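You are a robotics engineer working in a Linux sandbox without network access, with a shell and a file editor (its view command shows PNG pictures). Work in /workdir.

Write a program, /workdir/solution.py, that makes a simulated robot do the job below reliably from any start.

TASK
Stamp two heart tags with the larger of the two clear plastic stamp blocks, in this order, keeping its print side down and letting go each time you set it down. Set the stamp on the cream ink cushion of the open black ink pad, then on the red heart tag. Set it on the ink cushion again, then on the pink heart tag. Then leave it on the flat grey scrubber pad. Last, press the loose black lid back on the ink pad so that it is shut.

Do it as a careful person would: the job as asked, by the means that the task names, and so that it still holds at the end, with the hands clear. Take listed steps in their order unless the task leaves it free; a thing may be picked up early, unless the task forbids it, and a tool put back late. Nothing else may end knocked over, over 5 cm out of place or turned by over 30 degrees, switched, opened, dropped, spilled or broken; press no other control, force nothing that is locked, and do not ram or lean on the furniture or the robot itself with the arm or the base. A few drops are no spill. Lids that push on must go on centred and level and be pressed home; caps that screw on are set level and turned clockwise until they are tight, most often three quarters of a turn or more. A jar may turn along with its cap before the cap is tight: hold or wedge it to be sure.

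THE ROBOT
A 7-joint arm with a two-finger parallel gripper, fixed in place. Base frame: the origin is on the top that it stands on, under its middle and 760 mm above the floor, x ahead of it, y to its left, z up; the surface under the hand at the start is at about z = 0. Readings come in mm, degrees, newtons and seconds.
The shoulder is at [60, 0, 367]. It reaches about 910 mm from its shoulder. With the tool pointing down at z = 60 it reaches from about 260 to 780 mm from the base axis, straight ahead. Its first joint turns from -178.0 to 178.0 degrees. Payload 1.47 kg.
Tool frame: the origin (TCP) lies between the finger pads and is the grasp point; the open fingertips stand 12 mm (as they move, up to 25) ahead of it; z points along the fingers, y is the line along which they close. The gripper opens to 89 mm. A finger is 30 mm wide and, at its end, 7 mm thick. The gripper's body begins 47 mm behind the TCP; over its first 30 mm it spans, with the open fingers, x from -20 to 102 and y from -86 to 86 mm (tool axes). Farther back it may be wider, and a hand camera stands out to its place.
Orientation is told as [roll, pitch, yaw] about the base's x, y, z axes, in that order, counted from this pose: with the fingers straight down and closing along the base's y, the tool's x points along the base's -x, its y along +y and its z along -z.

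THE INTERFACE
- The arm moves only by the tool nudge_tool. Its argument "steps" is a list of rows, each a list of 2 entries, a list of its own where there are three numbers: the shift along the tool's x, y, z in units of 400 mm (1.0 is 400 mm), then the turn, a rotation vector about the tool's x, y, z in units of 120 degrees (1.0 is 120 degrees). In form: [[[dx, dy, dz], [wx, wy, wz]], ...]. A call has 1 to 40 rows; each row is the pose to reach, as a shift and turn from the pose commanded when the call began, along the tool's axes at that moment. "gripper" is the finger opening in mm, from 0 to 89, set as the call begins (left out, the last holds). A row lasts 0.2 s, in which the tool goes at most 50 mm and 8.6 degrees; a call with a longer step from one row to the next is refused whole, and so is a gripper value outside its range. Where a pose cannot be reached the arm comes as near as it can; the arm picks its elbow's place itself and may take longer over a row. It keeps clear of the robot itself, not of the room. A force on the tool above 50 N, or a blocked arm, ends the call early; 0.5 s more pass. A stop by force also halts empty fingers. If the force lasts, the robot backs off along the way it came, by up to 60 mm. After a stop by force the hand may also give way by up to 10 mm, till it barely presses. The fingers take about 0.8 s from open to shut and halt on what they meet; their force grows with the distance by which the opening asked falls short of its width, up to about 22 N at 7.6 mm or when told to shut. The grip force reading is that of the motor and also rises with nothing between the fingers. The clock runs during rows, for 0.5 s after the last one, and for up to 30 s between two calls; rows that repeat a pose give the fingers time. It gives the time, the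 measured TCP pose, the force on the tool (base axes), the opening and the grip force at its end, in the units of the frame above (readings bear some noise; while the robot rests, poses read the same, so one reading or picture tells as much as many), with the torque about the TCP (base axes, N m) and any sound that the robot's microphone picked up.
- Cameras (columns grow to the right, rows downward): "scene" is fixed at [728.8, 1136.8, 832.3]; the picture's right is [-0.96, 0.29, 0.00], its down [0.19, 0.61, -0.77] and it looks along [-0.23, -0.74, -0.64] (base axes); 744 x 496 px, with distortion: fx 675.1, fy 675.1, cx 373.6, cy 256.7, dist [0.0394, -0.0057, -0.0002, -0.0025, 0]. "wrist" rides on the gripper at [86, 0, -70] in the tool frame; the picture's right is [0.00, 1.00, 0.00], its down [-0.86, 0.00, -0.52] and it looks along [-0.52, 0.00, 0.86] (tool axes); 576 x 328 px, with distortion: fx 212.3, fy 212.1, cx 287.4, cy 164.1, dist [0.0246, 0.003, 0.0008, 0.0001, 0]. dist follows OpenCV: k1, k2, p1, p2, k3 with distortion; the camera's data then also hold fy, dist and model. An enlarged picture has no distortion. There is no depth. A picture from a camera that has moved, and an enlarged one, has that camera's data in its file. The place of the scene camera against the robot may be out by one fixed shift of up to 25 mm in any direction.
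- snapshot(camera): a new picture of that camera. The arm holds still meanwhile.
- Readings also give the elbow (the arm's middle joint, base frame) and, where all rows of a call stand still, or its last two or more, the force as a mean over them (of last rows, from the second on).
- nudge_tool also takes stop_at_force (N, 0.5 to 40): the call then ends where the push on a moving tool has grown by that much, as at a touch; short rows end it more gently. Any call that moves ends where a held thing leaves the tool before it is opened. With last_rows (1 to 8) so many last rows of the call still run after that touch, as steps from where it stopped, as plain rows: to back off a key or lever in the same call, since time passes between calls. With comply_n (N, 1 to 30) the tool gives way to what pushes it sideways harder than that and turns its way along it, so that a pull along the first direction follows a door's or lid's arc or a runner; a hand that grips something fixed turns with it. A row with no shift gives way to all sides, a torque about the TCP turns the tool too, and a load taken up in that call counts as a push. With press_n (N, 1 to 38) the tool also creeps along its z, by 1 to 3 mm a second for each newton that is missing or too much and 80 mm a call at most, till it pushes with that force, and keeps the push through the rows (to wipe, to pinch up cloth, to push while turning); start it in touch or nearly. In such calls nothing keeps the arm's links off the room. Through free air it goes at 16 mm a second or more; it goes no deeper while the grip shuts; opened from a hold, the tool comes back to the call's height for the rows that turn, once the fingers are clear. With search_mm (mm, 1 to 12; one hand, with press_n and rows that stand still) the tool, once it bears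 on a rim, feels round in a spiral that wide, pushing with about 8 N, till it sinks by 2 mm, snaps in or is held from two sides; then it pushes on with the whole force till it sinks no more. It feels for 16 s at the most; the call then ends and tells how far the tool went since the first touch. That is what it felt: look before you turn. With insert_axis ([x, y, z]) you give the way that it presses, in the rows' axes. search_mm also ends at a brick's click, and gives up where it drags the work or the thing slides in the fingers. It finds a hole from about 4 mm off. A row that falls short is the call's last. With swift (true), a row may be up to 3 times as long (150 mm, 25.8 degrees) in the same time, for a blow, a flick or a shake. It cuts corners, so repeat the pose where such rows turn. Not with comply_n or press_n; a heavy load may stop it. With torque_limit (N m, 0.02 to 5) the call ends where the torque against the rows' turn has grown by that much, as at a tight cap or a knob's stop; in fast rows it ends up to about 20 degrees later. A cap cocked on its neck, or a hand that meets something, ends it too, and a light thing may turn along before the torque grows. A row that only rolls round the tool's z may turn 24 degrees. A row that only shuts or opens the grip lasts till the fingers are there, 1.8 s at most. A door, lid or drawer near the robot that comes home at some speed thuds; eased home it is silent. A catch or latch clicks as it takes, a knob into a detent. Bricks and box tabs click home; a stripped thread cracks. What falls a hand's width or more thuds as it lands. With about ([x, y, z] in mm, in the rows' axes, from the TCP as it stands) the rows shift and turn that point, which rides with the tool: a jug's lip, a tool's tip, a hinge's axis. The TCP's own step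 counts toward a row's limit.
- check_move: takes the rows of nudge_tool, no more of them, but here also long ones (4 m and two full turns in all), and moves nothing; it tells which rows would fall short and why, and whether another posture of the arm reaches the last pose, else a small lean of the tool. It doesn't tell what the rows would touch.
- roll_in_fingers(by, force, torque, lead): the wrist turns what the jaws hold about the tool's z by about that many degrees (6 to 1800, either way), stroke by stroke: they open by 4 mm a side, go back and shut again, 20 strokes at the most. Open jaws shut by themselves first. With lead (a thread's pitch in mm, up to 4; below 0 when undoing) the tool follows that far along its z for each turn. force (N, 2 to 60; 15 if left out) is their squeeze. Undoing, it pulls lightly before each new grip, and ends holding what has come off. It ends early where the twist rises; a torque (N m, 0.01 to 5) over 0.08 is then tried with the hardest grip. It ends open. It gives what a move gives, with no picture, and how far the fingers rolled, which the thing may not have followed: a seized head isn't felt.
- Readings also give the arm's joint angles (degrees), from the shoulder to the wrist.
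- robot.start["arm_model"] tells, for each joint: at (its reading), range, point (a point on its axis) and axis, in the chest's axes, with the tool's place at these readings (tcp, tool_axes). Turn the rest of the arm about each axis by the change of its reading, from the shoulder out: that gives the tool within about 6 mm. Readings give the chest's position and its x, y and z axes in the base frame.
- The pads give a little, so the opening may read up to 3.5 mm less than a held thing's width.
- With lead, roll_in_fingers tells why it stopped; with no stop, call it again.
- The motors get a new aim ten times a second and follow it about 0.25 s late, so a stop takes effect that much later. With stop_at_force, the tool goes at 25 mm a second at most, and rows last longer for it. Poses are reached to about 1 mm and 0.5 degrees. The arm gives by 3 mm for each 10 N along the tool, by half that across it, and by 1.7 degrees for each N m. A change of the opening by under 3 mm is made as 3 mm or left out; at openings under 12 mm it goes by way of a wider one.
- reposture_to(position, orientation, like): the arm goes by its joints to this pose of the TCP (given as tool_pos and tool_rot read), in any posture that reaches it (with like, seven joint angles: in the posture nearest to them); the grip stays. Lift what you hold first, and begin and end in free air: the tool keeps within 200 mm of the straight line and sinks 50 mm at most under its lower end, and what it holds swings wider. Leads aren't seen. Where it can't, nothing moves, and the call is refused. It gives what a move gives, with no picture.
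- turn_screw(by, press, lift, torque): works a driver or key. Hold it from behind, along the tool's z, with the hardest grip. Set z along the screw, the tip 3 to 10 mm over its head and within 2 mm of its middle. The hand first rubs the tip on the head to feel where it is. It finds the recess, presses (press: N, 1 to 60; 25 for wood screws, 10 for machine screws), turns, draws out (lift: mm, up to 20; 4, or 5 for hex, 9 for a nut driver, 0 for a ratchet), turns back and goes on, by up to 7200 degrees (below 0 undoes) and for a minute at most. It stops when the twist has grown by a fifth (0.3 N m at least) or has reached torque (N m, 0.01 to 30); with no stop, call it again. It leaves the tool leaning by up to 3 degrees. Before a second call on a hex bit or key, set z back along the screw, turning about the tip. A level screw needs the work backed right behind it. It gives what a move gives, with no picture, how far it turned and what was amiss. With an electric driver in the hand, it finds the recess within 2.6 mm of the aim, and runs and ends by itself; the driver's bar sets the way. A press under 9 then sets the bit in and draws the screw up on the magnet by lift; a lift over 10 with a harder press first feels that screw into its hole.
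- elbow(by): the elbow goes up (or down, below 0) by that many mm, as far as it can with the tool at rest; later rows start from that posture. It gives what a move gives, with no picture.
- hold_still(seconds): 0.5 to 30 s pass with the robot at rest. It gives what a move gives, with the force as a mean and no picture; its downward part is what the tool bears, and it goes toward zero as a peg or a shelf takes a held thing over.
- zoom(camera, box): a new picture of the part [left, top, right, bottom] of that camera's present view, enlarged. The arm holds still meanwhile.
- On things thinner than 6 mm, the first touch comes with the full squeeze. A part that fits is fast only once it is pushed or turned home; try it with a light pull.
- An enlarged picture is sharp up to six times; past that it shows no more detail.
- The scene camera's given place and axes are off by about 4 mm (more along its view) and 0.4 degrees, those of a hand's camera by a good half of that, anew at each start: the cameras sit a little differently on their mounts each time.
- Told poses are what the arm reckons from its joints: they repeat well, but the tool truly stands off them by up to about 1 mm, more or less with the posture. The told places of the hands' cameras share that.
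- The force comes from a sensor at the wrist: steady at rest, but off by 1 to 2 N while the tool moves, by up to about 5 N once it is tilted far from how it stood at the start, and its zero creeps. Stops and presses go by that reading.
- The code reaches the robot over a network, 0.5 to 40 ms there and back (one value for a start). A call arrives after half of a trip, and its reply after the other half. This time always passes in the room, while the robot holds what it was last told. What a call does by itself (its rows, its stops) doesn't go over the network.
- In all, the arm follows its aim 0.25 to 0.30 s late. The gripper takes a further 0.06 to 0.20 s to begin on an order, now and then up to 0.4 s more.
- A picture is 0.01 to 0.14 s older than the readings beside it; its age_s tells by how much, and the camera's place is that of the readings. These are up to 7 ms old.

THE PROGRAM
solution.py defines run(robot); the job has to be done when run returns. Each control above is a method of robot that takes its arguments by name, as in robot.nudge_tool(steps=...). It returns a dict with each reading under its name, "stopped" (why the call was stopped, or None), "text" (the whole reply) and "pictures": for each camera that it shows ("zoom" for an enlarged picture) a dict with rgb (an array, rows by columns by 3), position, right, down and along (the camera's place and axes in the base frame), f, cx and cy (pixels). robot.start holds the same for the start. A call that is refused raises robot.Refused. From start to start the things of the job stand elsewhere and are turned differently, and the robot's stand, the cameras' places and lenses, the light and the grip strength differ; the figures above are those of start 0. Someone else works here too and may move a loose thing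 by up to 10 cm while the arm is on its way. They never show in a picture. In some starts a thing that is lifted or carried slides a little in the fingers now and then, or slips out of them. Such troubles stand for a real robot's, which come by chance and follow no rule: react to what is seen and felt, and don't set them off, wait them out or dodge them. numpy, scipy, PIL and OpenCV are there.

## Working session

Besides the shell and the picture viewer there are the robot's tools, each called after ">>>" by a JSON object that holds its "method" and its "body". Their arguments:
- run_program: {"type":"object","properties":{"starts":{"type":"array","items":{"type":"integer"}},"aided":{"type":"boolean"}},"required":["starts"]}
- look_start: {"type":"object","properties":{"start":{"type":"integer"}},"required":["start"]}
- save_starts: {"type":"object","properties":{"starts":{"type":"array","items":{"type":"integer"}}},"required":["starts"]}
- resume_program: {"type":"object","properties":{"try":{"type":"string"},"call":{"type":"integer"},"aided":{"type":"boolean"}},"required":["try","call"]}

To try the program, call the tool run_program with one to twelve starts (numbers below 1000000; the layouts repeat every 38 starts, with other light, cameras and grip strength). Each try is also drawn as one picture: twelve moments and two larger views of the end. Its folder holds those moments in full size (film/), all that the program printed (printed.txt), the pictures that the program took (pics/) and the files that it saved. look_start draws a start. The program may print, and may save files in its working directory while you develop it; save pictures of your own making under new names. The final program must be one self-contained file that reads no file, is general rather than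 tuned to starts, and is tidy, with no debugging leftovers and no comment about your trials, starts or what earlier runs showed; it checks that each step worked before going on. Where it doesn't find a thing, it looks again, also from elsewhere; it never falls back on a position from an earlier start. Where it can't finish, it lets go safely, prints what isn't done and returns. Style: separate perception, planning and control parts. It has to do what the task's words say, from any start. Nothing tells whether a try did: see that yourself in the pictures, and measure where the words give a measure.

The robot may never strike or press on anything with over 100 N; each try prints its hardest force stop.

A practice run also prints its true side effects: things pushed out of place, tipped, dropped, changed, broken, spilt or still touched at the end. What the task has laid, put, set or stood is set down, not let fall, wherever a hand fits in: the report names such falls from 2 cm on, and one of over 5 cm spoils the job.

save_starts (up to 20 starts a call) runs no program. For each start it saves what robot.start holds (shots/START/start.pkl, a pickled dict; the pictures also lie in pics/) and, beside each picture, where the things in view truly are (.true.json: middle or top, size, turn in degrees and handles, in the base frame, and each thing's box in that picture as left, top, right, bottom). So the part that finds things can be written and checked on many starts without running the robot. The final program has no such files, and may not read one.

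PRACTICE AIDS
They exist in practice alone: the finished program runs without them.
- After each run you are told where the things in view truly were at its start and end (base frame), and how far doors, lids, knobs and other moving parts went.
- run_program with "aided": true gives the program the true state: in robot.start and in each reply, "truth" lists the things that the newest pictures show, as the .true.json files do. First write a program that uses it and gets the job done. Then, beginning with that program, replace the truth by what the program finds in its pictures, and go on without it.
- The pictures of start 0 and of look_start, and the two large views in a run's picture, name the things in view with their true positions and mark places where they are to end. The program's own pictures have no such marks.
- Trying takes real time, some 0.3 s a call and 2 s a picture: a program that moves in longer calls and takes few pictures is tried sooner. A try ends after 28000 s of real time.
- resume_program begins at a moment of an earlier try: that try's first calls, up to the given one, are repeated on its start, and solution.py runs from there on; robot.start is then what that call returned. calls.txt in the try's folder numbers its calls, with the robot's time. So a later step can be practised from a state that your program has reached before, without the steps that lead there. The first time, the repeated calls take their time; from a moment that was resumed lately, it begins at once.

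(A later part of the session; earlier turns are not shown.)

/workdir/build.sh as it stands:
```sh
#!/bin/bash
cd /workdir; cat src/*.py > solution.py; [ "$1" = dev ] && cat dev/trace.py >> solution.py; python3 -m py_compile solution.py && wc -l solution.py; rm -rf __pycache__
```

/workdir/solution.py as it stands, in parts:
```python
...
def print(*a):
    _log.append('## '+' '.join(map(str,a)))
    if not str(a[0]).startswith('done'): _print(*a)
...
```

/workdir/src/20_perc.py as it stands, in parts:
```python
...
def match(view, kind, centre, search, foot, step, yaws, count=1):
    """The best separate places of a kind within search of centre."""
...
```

```bash
cd /workdir && ./build.sh && tail -18 solution.py && grep -c "" solution.py && awk 'length>120' solution.py | wc -l && md5sum solution.py && cp -r src /tmp/src_v5 && python3 -c "
for s in range(1100,1112): print(s,s%38,end='; ')"
```

```text
1342 solution.py
        if still_open or not home or lid.leaning or lid.distance(pad) > 10:
            raise Mishap("the lid is not home")


def run(robot):
    """Do the steps in their order, tell which were not done, and end with the hand open and raised."""
    job = Job(robot)
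    to_do = list(job.steps())
    try:
        while to_do:
            description, step = to_do[0]
            job.attempt(step)
            print("done:", description)
            del to_do[0]
    except Exception as trouble:
        print(f"stopped ({trouble}); not done:", "; ".join(description for description, _ in to_do))
    with suppress(Mishap):
        job.let_go()
1342
0
1c7f871a29422c04693a9106d43ab34b  solution.py
1100 36; 1101 37; 1102 0; 1103 1; 1104 2; 1105 3; 1106 4; 1107 5; 1108 6; 1109 7; 1110 8; 1111 9; 
```

>>> {"method": "run_program", "body": {"starts": [1091,1092,1093,1094,1095,1096,1097,1098,1099,1100,1101,1102]}}

```text
start 1091: the program ran to its end; ended at 188 s after 130 calls; force stops 0; side effects: none; picture: runs/027_start1091/film.png
truly, at the start (base frame, mm): large clear stamp middle [619.0, 78.0, 10.0], turned 112.0 degrees; watermark ink pad middle [565.0, 524.0, 7.0], turned -151.0 degrees; heart tag middle [678.0, 38.0, 3.0], turned -114.0 degrees; heart tag middle [538.0, 253.0, 3.0], turned -135.0 degrees; stamp scrubber middle [358.0, 413.0, 7.0], turned 141.0 degrees; ink pad lid middle [290.0, 177.0, 6.0], turned -135.0 degrees
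truly, at the end (base frame, mm): large clear stamp middle [360.0, 415.0, 21.0], turned 167.0 degrees; watermark ink pad middle [566.0, 524.0, 7.0], turned -151.0 degrees; heart tag middle [678.0, 38.0, 3.0], turned -114.0 degrees; heart tag middle [538.0, 253.0, 3.0], turned -135.0 degrees; stamp scrubber middle [358.0, 413.0, 7.0], turned 141.0 degrees; ink pad lid middle [566.0, 524.0, 12.0], turned -150.0 degrees; anti-static powder brush middle [750.0, 562.0, 15.0], turned -135.0 degrees; left powder box latch middle [735.0, 326.0, 51.0], turned to -0.0 degrees (shut 0.0, open 100.0); teaspoon middle [806.0, 382.0, 7.0], turned -43.0 degrees; powder box lid middle [706.0, 238.0, 55.0], turned -108.0 degrees; embossing powder box middle [706.0, 238.0, 29.0], turned -108.0 degrees; right powder box latch middle [676.0, 150.0, 51.0], turned to -0.0 degrees (shut 0.0, open 100.0)
truly, parts that move: heat tool switch turns from 0 (shut) to -22 (open) degrees: -0 at the start, -0 to -0 on the way, -0 at the end; wire stand turns from 0 (shut) to 62 (open) degrees: -0 at the start, -0 to -0 on the way, -0 at the end; right powder box latch turns from 0 (shut) to 100 (open) degrees: -0 at the start, -0 to -0 on the way, -0 at the end; tweezer arm turns from 0 (shut) to 4 (open) degrees: -0 at the start, -0 to -0 on the way, -0 at the end; left powder box latch turns from 0 (shut) to 100 (open) degrees: -0 at the start, -0 to -0 on the way, -0 at the end
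done: find the things
done: set the stamp on the ink cushion
done: set the stamp on the red heart tag
done: set the stamp on the ink cushion
done: set the stamp on the pink heart tag
done: set the stamp on the scrubber pad
done: shut the ink pad

start 1092: the program ran to its end; ended at 222 s after 166 calls; force stops 0; side effects: none; picture: runs/027_start1092/film.png
truly, at the start (base frame, mm): large clear stamp middle [496.0, 153.0, 10.0], turned 58.0 degrees; watermark ink pad middle [387.0, 466.0, 7.0], turned -75.0 degrees; heart tag middle [678.0, 38.0, 3.0], turned -114.0 degrees; heart tag middle [538.0, 253.0, 3.0], turned -135.0 degrees; stamp scrubber middle [271.0, 368.0, 7.0], turned -52.0 degrees; ink pad lid middle [290.0, 177.0, 6.0], turned -135.0 degrees; heat tool switch middle [496.0, 32.0, 32.0], turned to -0.0 degrees (shut 0.0, open -22.0)
truly, at the end (base frame, mm): large clear stamp middle [273.0, 370.0, 21.0], turned 113.0 degrees; watermark ink pad middle [387.0, 468.0, 7.0], turned -75.0 degrees; heart tag middle [678.0, 38.0, 3.0], turned -114.0 degrees; heart tag middle [538.0, 253.0, 3.0], turned -135.0 degrees; stamp scrubber middle [271.0, 368.0, 7.0], turned -52.0 degrees; ink pad lid middle [387.0, 468.0, 12.0], turned -75.0 degrees; left powder box latch middle [735.0, 326.0, 51.0], turned to -0.0 degrees (shut 0.0, open 100.0); powder box lid middle [706.0, 238.0, 55.0], turned -108.0 degrees; embossing powder box middle [706.0, 238.0, 29.0], turned -108.0 degrees; right powder box latch middle [676.0, 150.0, 51.0], turned to -0.0 degrees (shut 0.0, open 100.0)
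truly, parts that move: heat tool switch turns from 0 (shut) to -22 (open) degrees: -0 at the start, -0 to -0 on the way, -0 at the end; wire stand turns from 0 (shut) to 62 (open) degrees: -0 at the start, -0 to -0 on the way, -0 at the end; right powder box latch turns from 0 (shut) to 100 (open) degrees: -0 at the start, -0 to -0 on the way, -0 at the end; tweezer arm turns from 0 (shut) to 4 (open) degrees: -0 at the start, -0 to -0 on the way, -0 at the end; left powder box latch turns from 0 (shut) to 100 (open) degrees: -0 at the start, -0 to -0 on the way, -0 at the end
done: find the things
  attempt 1: the large clear stamp has been moved
  attempt 2: the move was stopped: stopped in row 21: the held thing left the tool; the commanded pose is now the measured one
done: set the stamp on the ink cushion
done: set the stamp on the red heart tag
done: set the stamp on the ink cushion
  attempt 1: the move was stopped: stopped in row 15: the held thing left the tool; the commanded pose is now the measured one
done: set the stamp on the pink heart tag
done: set the stamp on the scrubber pad
done: shut the ink pad

start 1093: the program ran to its end; ended at 177 s after 129 calls; force stops 0; side effects: none; picture: runs/027_start1093/film.png
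truly, at the start (base frame, mm): large clear stamp middle [546.0, 112.0, 10.0], turned 171.0 degrees; watermark ink pad middle [503.0, 511.0, 7.0], turned -152.0 degrees; heart tag middle [678.0, 38.0, 3.0], turned -114.0 degrees; heart tag middle [538.0, 254.0, 3.0], turned -135.0 degrees; stamp scrubber middle [252.0, 349.0, 7.0], turned 79.0 degrees; ink pad lid middle [290.0, 177.0, 6.0], turned -135.0 degrees; heat tool switch middle [496.0, 32.0, 32.0], turned to -0.0 degrees (shut 0.0, open -22.0); heat tool middle [504.0, -8.0, 32.0], turned -35.0 degrees
truly, at the end (base frame, mm): large clear stamp middle [252.0, 351.0, 21.0], turned -138.0 degrees; watermark ink pad middle [503.0, 512.0, 7.0], turned -152.0 degrees; heart tag middle [678.0, 38.0, 3.0], turned -114.0 degrees; heart tag middle [538.0, 254.0, 3.0], turned -135.0 degrees; stamp scrubber middle [252.0, 349.0, 7.0], turned 79.0 degrees; ink pad lid middle [503.0, 512.0, 12.0], turned -152.0 degrees; left powder box latch middle [735.0, 326.0, 51.0], turned to -0.0 degrees (shut 0.0, open 100.0); powder box lid middle [706.0, 238.0, 55.0], turned -108.0 degrees; embossing powder box middle [706.0, 238.0, 29.0], turned -108.0 degrees; teaspoon middle [806.0, 382.0, 7.0], turned -43.0 degrees; powder tray middle [873.0, 428.0, 10.0], turned -49.0 degrees; right powder box latch middle [676.0, 150.0, 51.0], turned to -0.0 degrees (shut 0.0, open 100.0)
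truly, parts that move: heat tool switch turns from 0 (shut) to -22 (open) degrees: -0 at the start, -0 to -0 on the way, -0 at the end; wire stand turns from 0 (shut) to 62 (open) degrees: -0 at the start, -0 to -0 on the way, -0 at the end; right powder box latch turns from 0 (shut) to 100 (open) degrees: -0 at the start, -0 to -0 on the way, -0 at the end; tweezer arm turns from 0 (shut) to 4 (open) degrees: -0 at the start, -0 to -0 on the way, -0 at the end; left powder box latch turns from 0 (shut) to 100 (open) degrees: -0 at the start, -0 to -0 on the way, -0 at the end
done: find the things
done: set the stamp on the ink cushion
done: set the stamp on the red heart tag
done: set the stamp on the ink cushion
done: set the stamp on the pink heart tag
done: set the stamp on the scrubber pad
done: shut the ink pad

start 1094: the program ran to its end; ended at 186 s after 132 calls; force stops 0; side effects: none; picture: runs/027_start1094/film.png
truly, at the start (base frame, mm): large clear stamp middle [549.0, 130.0, 10.0], turned 23.0 degrees; watermark ink pad middle [563.0, 543.0, 7.0], turned -8.0 degrees; heart tag middle [678.0, 38.0, 3.0], turned -114.0 degrees; heart tag middle [538.0, 254.0, 3.0], turned -135.0 degrees; stamp scrubber middle [401.0, 415.0, 7.0], turned -85.0 degrees; ink pad lid middle [290.0, 177.0, 6.0], turned -135.0 degrees
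truly, at the end (base frame, mm): watermark ink pad middle [564.0, 544.0, 7.0], turned -8.0 degrees; heart tag middle [678.0, 38.0, 3.0], turned -114.0 degrees; heart tag middle [538.0, 254.0, 3.0], turned -135.0 degrees; stamp scrubber middle [401.0, 415.0, 7.0], turned -85.0 degrees; ink pad lid middle [564.0, 544.0, 12.0], turned 172.0 degrees; anti-static powder brush middle [750.0, 562.0, 15.0], turned -135.0 degrees; brush cap middle [773.0, 513.0, 11.0], turned -136.0 degrees; left powder box latch middle [735.0, 326.0, 51.0], turned to -0.0 degrees (shut 0.0, open 100.0); teaspoon middle [806.0, 382.0, 7.0], turned -43.0 degrees; powder box lid middle [706.0, 238.0, 55.0], turned -108.0 degrees; powder tray middle [873.0, 428.0, 10.0], turned -49.0 degrees; embossing powder box middle [706.0, 238.0, 29.0], turned -108.0 degrees; right powder box latch middle [676.0, 150.0, 51.0], turned to -0.0 degrees (shut 0.0, open 100.0)
truly, parts that move: heat tool switch turns from 0 (shut) to -22 (open) degrees: -0 at the start, -0 to -0 on the way, -0 at the end; wire stand turns from 0 (shut) to 62 (open) degrees: -0 at the start, -0 to -0 on the way, -0 at the end; right powder box latch turns from 0 (shut) to 100 (open) degrees: -0 at the start, -0 to -0 on the way, -0 at the end; tweezer arm turns from 0 (shut) to 4 (open) degrees: -0 at the start, -0 to -0 on the way, -0 at the end; left powder box latch turns from 0 (shut) to 100 (open) degrees: -0 at the start, -0 to -0 on the way, -0 at the end
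done: find the things
done: set the stamp on the ink cushion
done: set the stamp on the red heart tag
done: set the stamp on the ink cushion
done: set the stamp on the pink heart tag
done: set the stamp on the scrubber pad
done: shut the ink pad

start 1095: the program ran to its end; ended at 191 s after 140 calls; force stops 0; side effects: none; picture: runs/027_start1095/film.png
truly, at the start (base frame, mm): large clear stamp middle [533.0, 161.0, 10.0], turned 176.0 degrees; watermark ink pad middle [371.0, 492.0, 7.0], turned -115.0 degrees; heart tag middle [678.0, 38.0, 3.0], turned -114.0 degrees; heart tag middle [538.0, 254.0, 3.0], turned -135.0 degrees; stamp scrubber middle [252.0, 308.0, 7.0], turned 137.0 degrees; right powder box latch middle [676.0, 150.0, 51.0], turned to -0.0 degrees (shut 0.0, open 100.0); powder box lid middle [706.0, 238.0, 55.0], turned -108.0 degrees; heat tool switch middle [496.0, 32.0, 32.0], turned to -0.0 degrees (shut 0.0, open -22.0); ink pad lid middle [290.0, 177.0, 6.0], turned -135.0 degrees; embossing powder box middle [706.0, 238.0, 29.0], turned -108.0 degrees; heat tool middle [504.0, -8.0, 32.0], turned -35.0 degrees; left powder box latch middle [735.0, 326.0, 51.0], turned to -0.0 degrees (shut 0.0, open 100.0); craft mat middle [636.0, 71.0, 2.0], turned -135.0 degrees; wire stand middle [557.0, -46.0, 13.0], turned to -0.0 degrees (shut 0.0, open 62.0); cross-lock tweezers middle [471.0, -104.0, 10.0], turned -51.0 degrees; tweezer arm middle [454.0, -96.0, 8.0], turned to -0.0 degrees (shut 0.0, open 4.0)
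truly, at the end (base frame, mm): large clear stamp middle [253.0, 311.0, 21.0], turned -146.0 degrees; watermark ink pad middle [371.0, 491.0, 7.0], turned -115.0 degrees; heart tag middle [678.0, 38.0, 3.0], turned -114.0 degrees; heart tag middle [538.0, 253.0, 3.0], turned -135.0 degrees; stamp scrubber middle [252.0, 308.0, 7.0], turned 137.0 degrees; ink pad lid middle [371.0, 491.0, 12.0], turned -115.0 degrees; anti-static powder brush middle [750.0, 562.0, 15.0], turned -135.0 degrees; left powder box latch middle [735.0, 326.0, 51.0], turned to -0.0 degrees (shut 0.0, open 100.0); brush cap middle [773.0, 513.0, 11.0], turned -136.0 degrees; powder box lid middle [706.0, 238.0, 55.0], turned -108.0 degrees; embossing powder box middle [706.0, 238.0, 29.0], turned -108.0 degrees
truly, parts that move: right powder box latch turns from 0 (shut) to 100 (open) degrees: -0 at the start, -0 to -0 on the way, -0 at the end; heat tool switch turns from 0 (shut) to -22 (open) degrees: -0 at the start, -0 to -0 on the way, -0 at the end; left powder box latch turns from 0 (shut) to 100 (open) degrees: -0 at the start, -0 to -0 on the way, -0 at the end; wire stand turns from 0 (shut) to 62 (open) degrees: -0 at the start, -0 to -0 on the way, -0 at the end; tweezer arm turns from 0 (shut) to 4 (open) degrees: -0 at the start, -0 to -0 on the way, -0 at the end
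done: find the things
done: set the stamp on the ink cushion
done: set the stamp on the red heart tag
done: set the stamp on the ink cushion
done: set the stamp on the pink heart tag
done: set the stamp on the scrubber pad
done: shut the ink pad

start 1096: the program ran to its end; ended at 237 s after 197 calls; force stops 0; side effects: none; picture: runs/027_start1096/film.png
truly, at the start (base frame, mm): large clear stamp middle [576.0, 100.0, 10.0], turned 3.0 degrees; watermark ink pad middle [525.0, 443.0, 7.0], turned 16.0 degrees; heart tag middle [678.0, 38.0, 3.0], turned -114.0 degrees; heart tag middle [538.0, 254.0, 3.0], turned -135.0 degrees; stamp scrubber middle [330.0, 425.0, 7.0], turned 56.0 degrees; cross-lock tweezers middle [471.0, -104.0, 10.0], turned -51.0 degrees; tweezer arm middle [454.0, -96.0, 8.0], turned to -0.0 degrees (shut 0.0, open 4.0); wire stand middle [557.0, -46.0, 13.0], turned to -0.0 degrees (shut 0.0, open 62.0); heat tool middle [504.0, -8.0, 32.0], turned -35.0 degrees; gift tag middle [559.0, -233.0, 3.0], turned -129.0 degrees; gift tag middle [608.0, -205.0, 3.0], turned -143.0 degrees; heat tool switch middle [496.0, 32.0, 32.0], turned to -0.0 degrees (shut 0.0, open -22.0); heat tool cord middle [364.0, -227.0, 8.0]; joy stamp middle [693.0, -269.0, 12.0], turned -130.0 degrees; heart tag middle [729.0, -93.0, 3.0], turned -126.0 degrees; craft mat middle [636.0, 71.0, 2.0], turned -135.0 degrees
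truly, at the end (base frame, mm): large clear stamp middle [332.0, 426.0, 21.0], turned -5.0 degrees; watermark ink pad middle [526.0, 445.0, 7.0], turned 16.0 degrees; heart tag middle [678.0, 38.0, 3.0], turned -114.0 degrees; heart tag middle [537.0, 254.0, 3.0], turned -135.0 degrees; stamp scrubber middle [330.0, 425.0, 7.0], turned 56.0 degrees; ink pad lid middle [526.0, 445.0, 12.0], turned -163.0 degrees; left powder box latch middle [735.0, 326.0, 51.0], turned to -0.0 degrees (shut 0.0, open 100.0); anti-static powder brush middle [750.0, 562.0, 15.0], turned -135.0 degrees; powder box lid middle [706.0, 238.0, 55.0], turned -108.0 degrees; brush cap middle [773.0, 513.0, 11.0], turned -136.0 degrees; embossing powder box middle [706.0, 238.0, 29.0], turned -108.0 degrees; teaspoon middle [806.0, 382.0, 7.0], turned -43.0 degrees; right powder box latch middle [676.0, 150.0, 51.0], turned to -0.0 degrees (shut 0.0, open 100.0); powder tray middle [873.0, 428.0, 10.0], turned -49.0 degrees; craft mat middle [636.0, 71.0, 2.0], turned -135.0 degrees; heat tool switch middle [496.0, 32.0, 32.0], turned to -0.0 degrees (shut 0.0, open -22.0)
truly, parts that move: tweezer arm turns from 0 (shut) to 4 (open) degrees: -0 at the start, -0 to -0 on the way, -0 at the end; wire stand turns from 0 (shut) to 62 (open) degrees: -0 at the start, -0 to -0 on the way, -0 at the end; heat tool switch turns from 0 (shut) to -22 (open) degrees: -0 at the start, -0 to -0 on the way, -0 at the end; right powder box latch turns from 0 (shut) to 100 (open) degrees: -0 at the start, -0 to -0 on the way, -0 at the end; left powder box latch turns from 0 (shut) to 100 (open) degrees: -0 at the start, -0 to -0 on the way, -0 at the end
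done: find the things
  attempt 1: the fingers missed the large clear stamp
done: set the stamp on the ink cushion
  attempt 1: the move was stopped: stopped in row 17: the held thing left the tool; the commanded pose is now the measured one
done: set the stamp on the red heart tag
done: set the stamp on the ink cushion
done: set the stamp on the pink heart tag
done: set the stamp on the scrubber pad
  attempt 1: the move was stopped: stopped in row 17: the held thing left the tool; the commanded pose is now the measured one
done: shut the ink pad

start 1097: the program ran to its end; ended at 214 s after 166 calls; force stops 0; side effects: none; picture: runs/027_start1097/film.png
truly, at the start (base frame, mm): large clear stamp middle [542.0, 125.0, 10.0], turned -95.0 degrees; watermark ink pad middle [518.0, 426.0, 7.0], turned 131.0 degrees; heart tag middle [678.0, 38.0, 3.0], turned -114.0 degrees; heart tag middle [538.0, 254.0, 3.0], turned -135.0 degrees; stamp scrubber middle [369.0, 371.0, 7.0], turned 15.0 degrees; ink pad lid middle [290.0, 177.0, 6.0], turned -135.0 degrees; heat tool switch middle [496.0, 32.0, 32.0], turned to -0.0 degrees (shut 0.0, open -22.0); heat tool middle [504.0, -8.0, 32.0], turned -35.0 degrees; right powder box latch middle [676.0, 150.0, 51.0], turned to -0.0 degrees (shut 0.0, open 100.0); powder box lid middle [706.0, 238.0, 55.0], turned -108.0 degrees; embossing powder box middle [706.0, 238.0, 29.0], turned -108.0 degrees; left powder box latch middle [735.0, 326.0, 51.0], turned to -0.0 degrees (shut 0.0, open 100.0); craft mat middle [636.0, 71.0, 2.0], turned -135.0 degrees
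truly, at the end (base frame, mm): large clear stamp middle [370.0, 371.0, 21.0], turned -137.0 degrees; watermark ink pad middle [518.0, 427.0, 7.0], turned 131.0 degrees; heart tag middle [678.0, 38.0, 3.0], turned -114.0 degrees; heart tag middle [538.0, 253.0, 3.0], turned -136.0 degrees; stamp scrubber middle [369.0, 371.0, 7.0], turned 15.0 degrees; ink pad lid middle [518.0, 427.0, 12.0], turned -49.0 degrees; left powder box latch middle [735.0, 326.0, 51.0], turned to -0.0 degrees (shut 0.0, open 100.0); powder box lid middle [706.0, 238.0, 55.0], turned -108.0 degrees; embossing powder box middle [706.0, 238.0, 29.0], turned -108.0 degrees; anti-static powder brush middle [750.0, 562.0, 15.0], turned -135.0 degrees; brush cap middle [773.0, 513.0, 11.0], turned -136.0 degrees; right powder box latch middle [676.0, 150.0, 51.0], turned to -0.0 degrees (shut 0.0, open 100.0); teaspoon middle [806.0, 382.0, 7.0], turned -43.0 degrees; powder tray middle [873.0, 428.0, 10.0], turned -49.0 degrees; craft mat middle [636.0, 71.0, 2.0], turned -135.0 degrees; heat tool switch middle [496.0, 32.0, 32.0], turned to -0.0 degrees (shut 0.0, open -22.0)
truly, parts that move: heat tool switch turns from 0 (shut) to -22 (open) degrees: -0 at the start, -0 to -0 on the way, -0 at the end; right powder box latch turns from 0 (shut) to 100 (open) degrees: -0 at the start, -0 to -0 on the way, -0 at the end; left powder box latch turns from 0 (shut) to 100 (open) degrees: -0 at the start, -0 to -0 on the way, -0 at the end; wire stand turns from 0 (shut) to 62 (open) degrees: -0 at the start, -0 to -0 on the way, -0 at the end; tweezer arm turns from 0 (shut) to 4 (open) degrees: -0 at the start, -0 to -0 on the way, -0 at the end
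done: find the things
  attempt 1: the fingers met something on their way round the large clear stamp
done: set the stamp on the ink cushion
done: set the stamp on the red heart tag
done: set the stamp on the ink cushion
done: set the stamp on the pink heart tag
  attempt 1: the move was stopped: stopped in row 12: the held thing left the tool; the commanded pose is now the measured one
done: set the stamp on the scrubber pad
done: shut the ink pad

start 1098: the program ran to its end; ended at 180 s after 133 calls; force stops 0; side effects: none; picture: runs/027_start1098/film.png
truly, at the start (base frame, mm): large clear stamp middle [555.0, 145.0, 10.0], turned -99.0 degrees; watermark ink pad middle [433.0, 566.0, 7.0], turned -142.0 degrees; heart tag middle [678.0, 38.0, 3.0], turned -114.0 degrees; heart tag middle [538.0, 254.0, 3.0], turned -135.0 degrees; stamp scrubber middle [320.0, 363.0, 7.0], turned 161.0 degrees; ink pad lid middle [290.0, 177.0, 6.0], turned -135.0 degrees
truly, at the end (base frame, mm): large clear stamp middle [322.0, 365.0, 21.0], turned -61.0 degrees; watermark ink pad middle [434.0, 568.0, 7.0], turned -142.0 degrees; heart tag middle [678.0, 38.0, 3.0], turned -114.0 degrees; heart tag middle [538.0, 254.0, 3.0], turned -135.0 degrees; stamp scrubber middle [320.0, 363.0, 7.0], turned 161.0 degrees; ink pad lid middle [434.0, 568.0, 12.0], turned -143.0 degrees; anti-static powder brush middle [750.0, 562.0, 15.0], turned -135.0 degrees; brush cap middle [773.0, 513.0, 11.0], turned -136.0 degrees; left powder box latch middle [735.0, 326.0, 51.0], turned to -0.0 degrees (shut 0.0, open 100.0); powder box lid middle [706.0, 238.0, 55.0], turned -108.0 degrees; embossing powder box middle [706.0, 238.0, 29.0], turned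 -108.0 degrees
truly, parts that move: heat tool switch turns from 0 (shut) to -22 (open) degrees: -0 at the start, -0 to -0 on the way, -0 at the end; wire stand turns from 0 (shut) to 62 (open) degrees: -0 at the start, -0 to -0 on the way, -0 at the end; right powder box latch turns from 0 (shut) to 100 (open) degrees: -0 at the start, -0 to -0 on the way, -0 at the end; tweezer arm turns from 0 (shut) to 4 (open) degrees: -0 at the start, -0 to -0 on the way, -0 at the end; left powder box latch turns from 0 (shut) to 100 (open) degrees: -0 at the start, -0 to -0 on the way, -0 at the end
done: find the things
done: set the stamp on the ink cushion
done: set the stamp on the red heart tag
done: set the stamp on the ink cushion
done: set the stamp on the pink heart tag
done: set the stamp on the scrubber pad
done: shut the ink pad

start 1099: the program ran to its end; ended at 176 s after 125 calls; force stops 0; side effects: none; picture: runs/027_start1099/film.png
truly, at the start (base frame, mm): large clear stamp middle [587.0, 81.0, 10.0], turned 45.0 degrees; watermark ink pad middle [479.0, 480.0, 7.0], turned -81.0 degrees; heart tag middle [678.0, 38.0, 3.0], turned -114.0 degrees; heart tag middle [538.0, 253.0, 3.0], turned -135.0 degrees; stamp scrubber middle [299.0, 391.0, 7.0], turned 85.0 degrees; heat tool switch middle [496.0, 32.0, 32.0], turned to -0.0 degrees (shut 0.0, open -22.0); heat tool middle [504.0, -8.0, 32.0], turned -35.0 degrees; cross-lock tweezers middle [471.0, -104.0, 10.0], turned -51.0 degrees; tweezer arm middle [454.0, -96.0, 8.0], turned to -0.0 degrees (shut 0.0, open 4.0); wire stand middle [557.0, -46.0, 13.0], turned to -0.0 degrees (shut 0.0, open 62.0); ink pad lid middle [290.0, 177.0, 6.0], turned -135.0 degrees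; craft mat middle [636.0, 71.0, 2.0], turned -135.0 degrees; right powder box latch middle [676.0, 150.0, 51.0], turned to -0.0 degrees (shut 0.0, open 100.0); heat tool cord middle [364.0, -227.0, 8.0]; gift tag middle [559.0, -233.0, 3.0], turned -129.0 degrees; gift tag middle [608.0, -205.0, 3.0], turned -143.0 degrees
truly, at the end (base frame, mm): large clear stamp middle [296.0, 394.0, 21.0], turned 141.0 degrees; watermark ink pad middle [479.0, 480.0, 7.0], turned -81.0 degrees; heart tag middle [678.0, 38.0, 3.0], turned -114.0 degrees; heart tag middle [538.0, 253.0, 3.0], turned -135.0 degrees; stamp scrubber middle [299.0, 391.0, 7.0], turned 85.0 degrees; ink pad lid middle [479.0, 480.0, 12.0], turned -81.0 degrees; anti-static powder brush middle [750.0, 562.0, 15.0], turned -135.0 degrees; left powder box latch middle [735.0, 326.0, 51.0], turned to -0.0 degrees (shut 0.0, open 100.0); brush cap middle [773.0, 512.0, 11.0], turned -136.0 degrees; powder box lid middle [706.0, 238.0, 55.0], turned -108.0 degrees; embossing powder box middle [706.0, 238.0, 29.0], turned -108.0 degrees; teaspoon middle [806.0, 382.0, 7.0], turned -43.0 degrees; right powder box latch middle [676.0, 150.0, 51.0], turned to -0.0 degrees (shut 0.0, open 100.0); powder tray middle [873.0, 428.0, 10.0], turned -49.0 degrees
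truly, parts that move: heat tool switch turns from 0 (shut) to -22 (open) degrees: -0 at the start, -0 to -0 on the way, -0 at the end; tweezer arm turns from 0 (shut) to 4 (open) degrees: -0 at the start, -0 to -0 on the way, -0 at the end; wire stand turns from 0 (shut) to 62 (open) degrees: -0 at the start, -0 to -0 on the way, -0 at the end; right powder box latch turns from 0 (shut) to 100 (open) degrees: -0 at the start, -0 to -0 on the way, -0 at the end; left powder box latch turns from 0 (shut) to 100 (open) degrees: -0 at the start, -0 to -0 on the way, -0 at the end
done: find the things
done: set the stamp on the ink cushion
done: set the stamp on the red heart tag
done: set the stamp on the ink cushion
done: set the stamp on the pink heart tag
done: set the stamp on the scrubber pad
done: shut the ink pad

start 1100: the program ran to its end; ended at 166 s after 133 calls; force stops 0; side effects: none; picture: runs/027_start1100/film.png
truly, at the start (base frame, mm): large clear stamp middle [524.0, 162.0, 10.0], turned 98.0 degrees; watermark ink pad middle [473.0, 352.0, 7.0], turned 39.0 degrees; heart tag middle [678.0, 38.0, 3.0], turned -114.0 degrees; heart tag middle [538.0, 254.0, 3.0], turned -135.0 degrees; stamp scrubber middle [337.0, 409.0, 7.0], turned 3.0 degrees; heat tool middle [504.0, -8.0, 32.0], turned -35.0 degrees; heat tool switch middle [496.0, 32.0, 32.0], turned to -0.0 degrees (shut 0.0, open -22.0); cross-lock tweezers middle [471.0, -104.0, 10.0], turned -51.0 degrees; tweezer arm middle [454.0, -96.0, 8.0], turned to -0.0 degrees (shut 0.0, open 4.0); wire stand middle [557.0, -46.0, 13.0], turned to -0.0 degrees (shut 0.0, open 62.0); heat tool cord middle [364.0, -227.0, 8.0]; gift tag middle [559.0, -233.0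, 3.0], turned -129.0 degrees; gift tag middle [608.0, -205.0, 3.0], turned -143.0 degrees; craft mat middle [636.0, 71.0, 2.0], turned -135.0 degrees; right powder box latch middle [676.0, 150.0, 51.0], turned to -0.0 degrees (shut 0.0, open 100.0); heart tag middle [729.0, -93.0, 3.0], turned -126.0 degrees
truly, at the end (base frame, mm): large clear stamp middle [338.0, 410.0, 21.0], turned 133.0 degrees; watermark ink pad middle [473.0, 352.0, 7.0], turned 39.0 degrees; heart tag middle [678.0, 38.0, 3.0], turned -114.0 degrees; heart tag middle [538.0, 254.0, 3.0], turned -135.0 degrees; stamp scrubber middle [337.0, 409.0, 7.0], turned 3.0 degrees; ink pad lid middle [474.0, 352.0, 12.0], turned -141.0 degrees; powder box lid middle [706.0, 238.0, 55.0], turned -108.0 degrees; left powder box latch middle [735.0, 326.0, 51.0], turned to -0.0 degrees (shut 0.0, open 100.0); embossing powder box middle [706.0, 238.0, 29.0], turned -108.0 degrees; right powder box latch middle [676.0, 150.0, 51.0], turned to -0.0 degrees (shut 0.0, open 100.0); heat tool switch middle [496.0, 32.0, 32.0], turned to -0.0 degrees (shut 0.0, open -22.0); craft mat middle [636.0, 71.0, 2.0], turned -135.0 degrees; heat tool middle [504.0, -8.0, 32.0], turned -35.0 degrees; anti-static powder brush middle [750.0, 562.0, 15.0], turned -135.0 degrees; wire stand middle [557.0, -46.0, 13.0], turned to -0.0 degrees (shut 0.0, open 62.0)
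truly, parts that move: heat tool switch turns from 0 (shut) to -22 (open) degrees: -0 at the start, -0 to -0 on the way, -0 at the end; tweezer arm turns from 0 (shut) to 4 (open) degrees: -0 at the start, -0 to -0 on the way, -0 at the end; wire stand turns from 0 (shut) to 62 (open) degrees: -0 at the start, -0 to -0 on the way, -0 at the end; right powder box latch turns from 0 (shut) to 100 (open) degrees: -0 at the start, -0 to -0 on the way, -0 at the end; left powder box latch turns from 0 (shut) to 100 (open) degrees: -0 at the start, -0 to -0 on the way, -0 at the end
done: find the things
done: set the stamp on the ink cushion
done: set the stamp on the red heart tag
done: set the stamp on the ink cushion
done: set the stamp on the pink heart tag
done: set the stamp on the scrubber pad
done: shut the ink pad

start 1101: the program ran to its end; ended at 180 s after 144 calls; force stops 0; side effects: none; picture: runs/027_start1101/film.png
truly, at the start (base frame, mm): large clear stamp middle [479.0, 172.0, 10.0], turned -41.0 degrees; watermark ink pad middle [552.0, 458.0, 7.0], turned 100.0 degrees; heart tag middle [678.0, 38.0, 3.0], turned -114.0 degrees; heart tag middle [538.0, 254.0, 3.0], turned -135.0 degrees; stamp scrubber middle [351.0, 455.0, 7.0], turned 136.0 degrees; powder box lid middle [706.0, 238.0, 55.0], turned -108.0 degrees; left powder box latch middle [735.0, 326.0, 51.0], turned to -0.0 degrees (shut 0.0, open 100.0); right powder box latch middle [676.0, 150.0, 51.0], turned to -0.0 degrees (shut 0.0, open 100.0); embossing powder box middle [706.0, 238.0, 29.0], turned -108.0 degrees; craft mat middle [636.0, 71.0, 2.0], turned -135.0 degrees; heat tool switch middle [496.0, 32.0, 32.0], turned to -0.0 degrees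 (shut 0.0, open -22.0); teaspoon middle [806.0, 382.0, 7.0], turned -43.0 degrees; heat tool middle [504.0, -8.0, 32.0], turned -35.0 degrees; brush cap middle [773.0, 513.0, 11.0], turned -136.0 degrees; ink pad lid middle [290.0, 177.0, 6.0], turned -135.0 degrees; anti-static powder brush middle [750.0, 562.0, 15.0], turned -135.0 degrees
truly, at the end (base frame, mm): large clear stamp middle [352.0, 457.0, 21.0], turned -5.0 degrees; watermark ink pad middle [553.0, 459.0, 7.0], turned 99.0 degrees; heart tag middle [678.0, 38.0, 3.0], turned -114.0 degrees; heart tag middle [538.0, 254.0, 3.0], turned -135.0 degrees; stamp scrubber middle [351.0, 455.0, 7.0], turned 136.0 degrees; ink pad lid middle [553.0, 459.0, 12.0], turned -80.0 degrees; left powder box latch middle [735.0, 326.0, 51.0], turned to -0.0 degrees (shut 0.0, open 100.0); anti-static powder brush middle [750.0, 562.0, 15.0], turned -135.0 degrees; brush cap middle [773.0, 513.0, 11.0], turned -136.0 degrees; powder box lid middle [706.0, 238.0, 55.0], turned -108.0 degrees; embossing powder box middle [706.0, 238.0, 29.0], turned -108.0 degrees; teaspoon middle [806.0, 382.0, 7.0], turned -43.0 degrees; right powder box latch middle [676.0, 150.0, 51.0], turned to -0.0 degrees (shut 0.0, open 100.0); powder tray middle [873.0, 428.0, 10.0], turned -49.0 degrees; craft mat middle [636.0, 71.0, 2.0], turned -135.0 degrees
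truly, parts that move: left powder box latch turns from 0 (shut) to 100 (open) degrees: -0 at the start, -0 to -0 on the way, -0 at the end; right powder box latch turns from 0 (shut) to 100 (open) degrees: -0 at the start, -0 to -0 on the way, -0 at the end; heat tool switch turns from 0 (shut) to -22 (open) degrees: -0 at the start, -0 to -0 on the way, -0 at the end; wire stand turns from 0 (shut) to 62 (open) degrees: -0 at the start, -0 to -0 on the way, -0 at the end; tweezer arm turns from 0 (shut) to 4 (open) degrees: -0 at the start, -0 to -0 on the way, -0 at the end
done: find the things
done: set the stamp on the ink cushion
done: set the stamp on the red heart tag
done: set the stamp on the ink cushion
done: set the stamp on the pink heart tag
done: set the stamp on the scrubber pad
done: shut the ink pad

start 1102: the program ran to its end; ended at 186 s after 130 calls; force stops 0; side effects: none; picture: runs/027_start1102/film.png
truly, at the start (base frame, mm): large clear stamp middle [564.0, 109.0, 10.0], turned -78.0 degrees; watermark ink pad middle [529.0, 502.0, 7.0], turned -70.0 degrees; heart tag middle [678.0, 38.0, 3.0], turned -114.0 degrees; heart tag middle [538.0, 253.0, 3.0], turned -135.0 degrees; stamp scrubber middle [470.0, 372.0, 7.0], turned 144.0 degrees; ink pad lid middle [290.0, 177.0, 6.0], turned -135.0 degrees
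truly, at the end (base frame, mm): large clear stamp middle [471.0, 373.0, 21.0], turned -86.0 degrees; watermark ink pad middle [529.0, 504.0, 7.0], turned -69.0 degrees; heart tag middle [678.0, 37.0, 3.0], turned -114.0 degrees; heart tag middle [538.0, 253.0, 3.0], turned -135.0 degrees; stamp scrubber middle [470.0, 372.0, 7.0], turned 144.0 degrees; ink pad lid middle [529.0, 504.0, 12.0], turned -69.0 degrees; anti-static powder brush middle [750.0, 562.0, 15.0], turned -135.0 degrees; brush cap middle [773.0, 512.0, 11.0], turned -136.0 degrees; left powder box latch middle [735.0, 326.0, 51.0], turned to -0.0 degrees (shut 0.0, open 100.0); powder box lid middle [706.0, 238.0, 55.0], turned -108.0 degrees; embossing powder box middle [706.0, 238.0, 29.0], turned -108.0 degrees; teaspoon middle [806.0, 382.0, 7.0], turned -43.0 degrees; powder tray middle [873.0, 428.0, 10.0], turned -49.0 degrees; right powder box latch middle [676.0, 150.0, 51.0], turned to -0.0 degrees (shut 0.0, open 100.0)
truly, parts that move: heat tool switch turns from 0 (shut) to -22 (open) degrees: -0 at the start, -0 to -0 on the way, -0 at the end; wire stand turns from 0 (shut) to 62 (open) degrees: -0 at the start, -0 to -0 on the way, -0 at the end; right powder box latch turns from 0 (shut) to 100 (open) degrees: -0 at the start, -0 to -0 on the way, -0 at the end; tweezer arm turns from 0 (shut) to 4 (open) degrees: -0 at the start, -0 to -0 on the way, -0 at the end; left powder box latch turns from 0 (shut) to 100 (open) degrees: -0 at the start, -0 to -0 on the way, -0 at the end
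done: find the things
done: set the stamp on the ink cushion
done: set the stamp on the red heart tag
done: set the stamp on the ink cushion
done: set the stamp on the pink heart tag
done: set the stamp on the scrubber pad
done: shut the ink pad
```

View /workdir/runs/027_start1094/film.png

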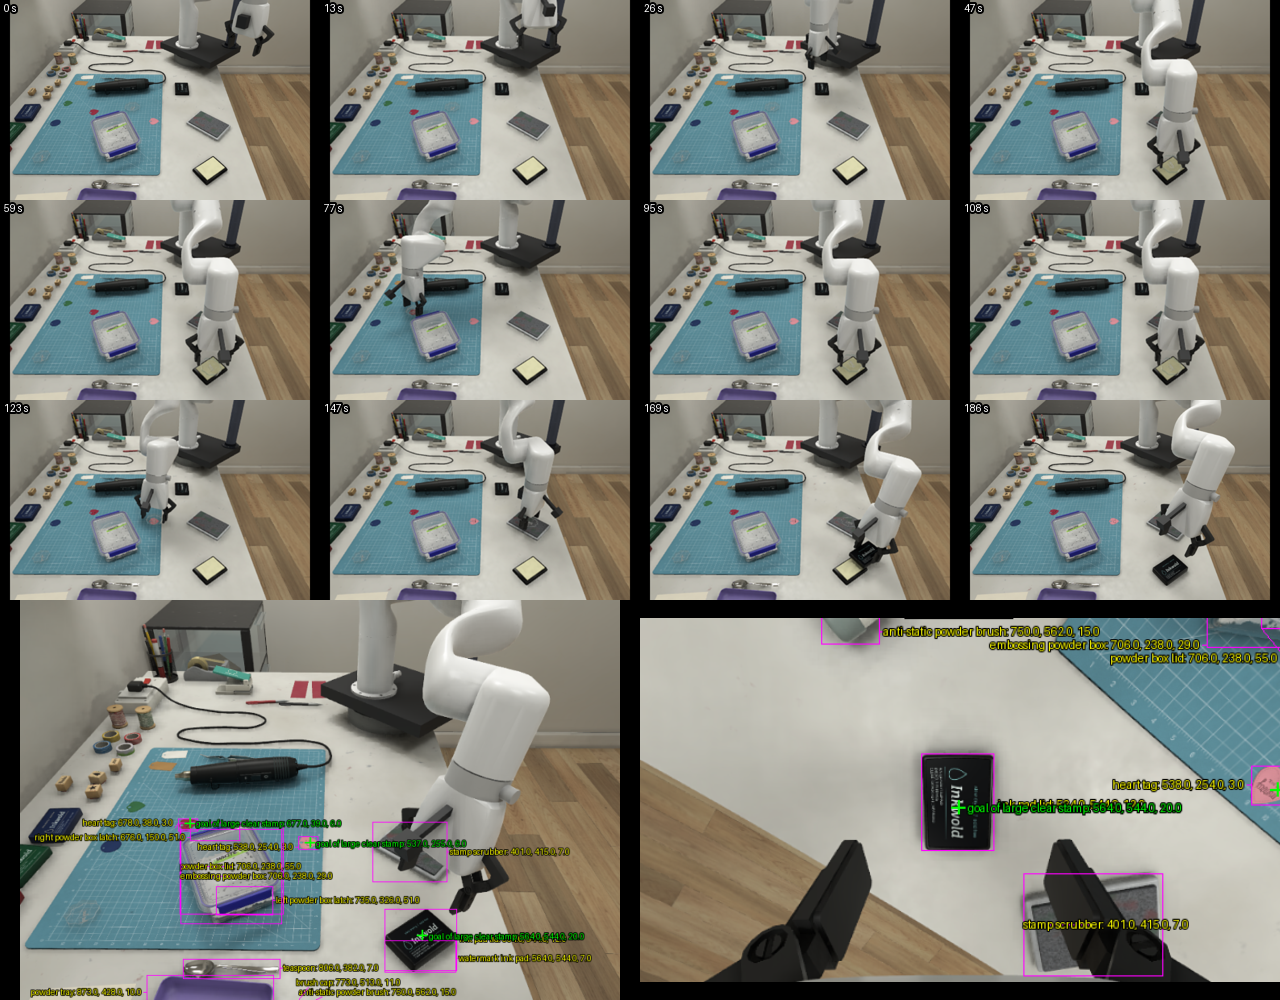

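```bash
cd /workdir && python3 - <<'E'
import glob,re,collections
C=collections.Counter()
for f in sorted(glob.glob('runs/0[12]*/trace.txt')):
    L=open(f).read().split('\n')
    for i,l in enumerate(L):
        if "{'stop_at_force': 6.0}" in l:
            j=i-1; z=0; last=None
            while not re.match(r'\d+ nudge',L[j]) or 'gripper' in L[j]:
                if re.match(r'\d+ zoom',L[j]): z+=1
                if last is None and 'measure' in L[j]: last=L[j]
                j-=1
            nxt=' '.join(x for x in L[i+1:i+4] if x.startswith('##   att'))
            kind='stamp' if last and 'stamp' in last else 'lid' if last else 'none'
            C[kind,min(z,2),nxt[16:40]]+=1
            if z>1: print(f.split('/')[1],kind,z,last.split('->')[1],nxt[16:50])
for k,v in sorted(C.items()): print(k,v)
E
```

```text
026_start634 stamp 11  large clear stamp[510.2 295.3 f14.0 y2.2 s0.15] the fingers missed the large clear
('lid', 1, '') 49
('lid', 1, 'the fingers met somethin') 1
('lid', 1, 'the move was stopped: st') 2
('none', 0, '') 283
('none', 0, 'the fingers met somethin') 12
('none', 0, 'the fingers missed the i') 12
('stamp', 1, '') 184
('stamp', 2, 'the fingers missed the l') 1
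```

```bash
cd /workdir && ls runs/027_start1094/film runs/027_start1094/pics | tail -28 | tr '\n' ' '; for s in 1096 1097; do echo; echo == $s; awk '{print}' runs/027_start$s/calls.txt | sed -n 38,75p | cut -c1-110 | awk '{printf "%s | ", substr($0,1,46)}'; done
python3 - <<'E'
import cv2,glob
fs=sorted(glob.glob('/workdir/runs/027_start1094/film/*'))
print(fs)
E
```

```text
107_zoom.json 107_zoom.png 109_zoom.json 109_zoom.png 112_zoom.json 112_zoom.png 117_zoom.json 117_zoom.png 120_zoom.json 120_zoom.png 128_zoom.json 128_zoom.png 129_zoom.json 129_zoom.png 133_zoom.json 133_zoom.png 136_zoom.json 136_zoom.png 141_zoom.json 141_zoom.png 142_zoom.json 142_zoom.png 151_zoom.json 151_zoom.png 152_zoom.json 152_zoom.png 153_wrist.json 153_wrist.png 
== 1096
38 37.1 s zoom | 39 37.4 s zoom | 40 37.6 s zoom | 41 39.6 s nudge_tool | 42 41.8 s nudge_tool | 43 43.9 s nudge_tool | 44 45.4 s nudge_tool | 45 47.4 s nudge_tool | 46 48.7 s nudge_tool | 47 48.7 s zoom | 48 48.8 s snapshot | 49 48.8 s zoom | 50 49.0 s zoom | 51 52.4 s nudge_tool | 52 52.4 s zoom | 53 53.8 s nudge_tool | 54 55.0 s nudge_tool | 55 55.0 s zoom | 56 56.8 s nudge_tool | 57 58.8 s nudge_tool | 58 65.2 s nudge_tool | 59 65.2 s zoom | 60 66.5 s nudge_tool | 61 69.6 s nudge_tool | 62 71.3 s nudge_tool | 63 72.9 s nudge_tool | 64 72.9 s zoom | 65 73.0 s zoom | 66 74.4 s nudge_tool | 67 74.4 s zoom | 68 75.9 s nudge_tool | 69 77.0 s nudge_tool | 70 77.0 s zoom | 71 78.9 s nudge_tool | 72 80.8 s nudge_tool | 73 84.7 s nudge_tool | 74 86.8 s nudge_tool | 75 88.1 s nudge_tool | 
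== 1097
38 37.6 s zoom | 39 37.9 s zoom | 40 38.2 s zoom | 41 38.4 s zoom | 42 38.7 s zoom | 43 38.9 s zoom | 44 39.2 s zoom | 45 39.4 s zoom | 46 41.3 s nudge_tool | 47 43.5 s nudge_tool | 48 45.1 s nudge_tool | 49 47.0 s nudge_tool | 50 48.4 s nudge_tool | 51 48.4 s zoom | 52 48.5 s snapshot | 53 48.5 s zoom | 54 48.8 s zoom | 55 52.1 s nudge_tool | 56 52.1 s zoom | 57 53.6 s nudge_tool | 58 54.8 s nudge_tool | 59 54.8 s zoom | 60 56.6 s nudge_tool | 61 58.6 s nudge_tool | 62 64.7 s nudge_tool | 63 64.7 s zoom | 64 66.0 s nudge_tool | 65 69.1 s nudge_tool | 66 71.1 s nudge_tool | 67 72.6 s nudge_tool | 68 72.7 s zoom | 69 72.8 s zoom | 70 74.2 s nudge_tool | 71 74.2 s zoom | 72 75.7 s nudge_tool | 73 76.9 s nudge_tool | 74 76.9 s zoom | 75 78.8 s nudge_tool | ['/workdir/runs/027_start1094/film/00_0s.png', '/workdir/runs/027_start1094/film/01_13s.png', '/workdir/runs/027_start1094/film/02_26s.png', '/workdir/runs/027_start1094/film/03_47s.png', '/workdir/runs/027_start1094/film/04_59s.png', '/workdir/runs/027_start1094/film/05_77s.png', '/workdir/runs/027_start1094/film/06_95s.png', '/workdir/runs/027_start1094/film/07_108s.png', '/workdir/runs/027_start1094/film/08_123s.png', '/workdir/runs/027_start1094/film/09_147s.png', '/workdir/runs/027_start1094/film/10_169s.png', '/workdir/runs/027_start1094/film/11_186s.png']
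```

```bash
cd /workdir && python3 - <<'E'
import cv2,glob,numpy as np
r='/workdir/runs/027_start1094/'
a=cv2.imread(r+'film/10_169s.png'); h,w=a.shape[:2]
a=cv2.resize(a[int(h*.48):int(h*.95),int(w*.5):int(w*.95)],(560,390),interpolation=cv2.INTER_CUBIC)
b=cv2.resize(cv2.imread(r+'pics/128_zoom.png'),(685,390))
def lastlook(s,n):
    fs=sorted(glob.glob(f'/workdir/runs/027_start{s}/pics/*.png'))
    ws=[f for f in fs if 'wrist' in f]; print([f.split('/')[-1] for f in ws])
    return ws
w1=lastlook(1096,0); w2=lastlook(1097,0)
c=cv2.resize(cv2.imread(w1[6]),(622,354)); d=cv2.resize(cv2.imread(w2[6]),(623,354))
cv2.imwrite('/tmp/v.png',np.vstack([np.hstack([a,b]),np.hstack([c,d])]))
E
```

```text
['000_wrist.png', '003_wrist.png', '006_wrist.png', '012_wrist.png', '016_wrist.png', '019_wrist.png', '035_wrist.png', '055_wrist.png', '093_wrist.png', '114_wrist.png', '223_wrist.png']
['000_wrist.png', '003_wrist.png', '006_wrist.png', '016_wrist.png', '020_wrist.png', '023_wrist.png', '040_wrist.png', '059_wrist.png', '099_wrist.png', '191_wrist.png']
```

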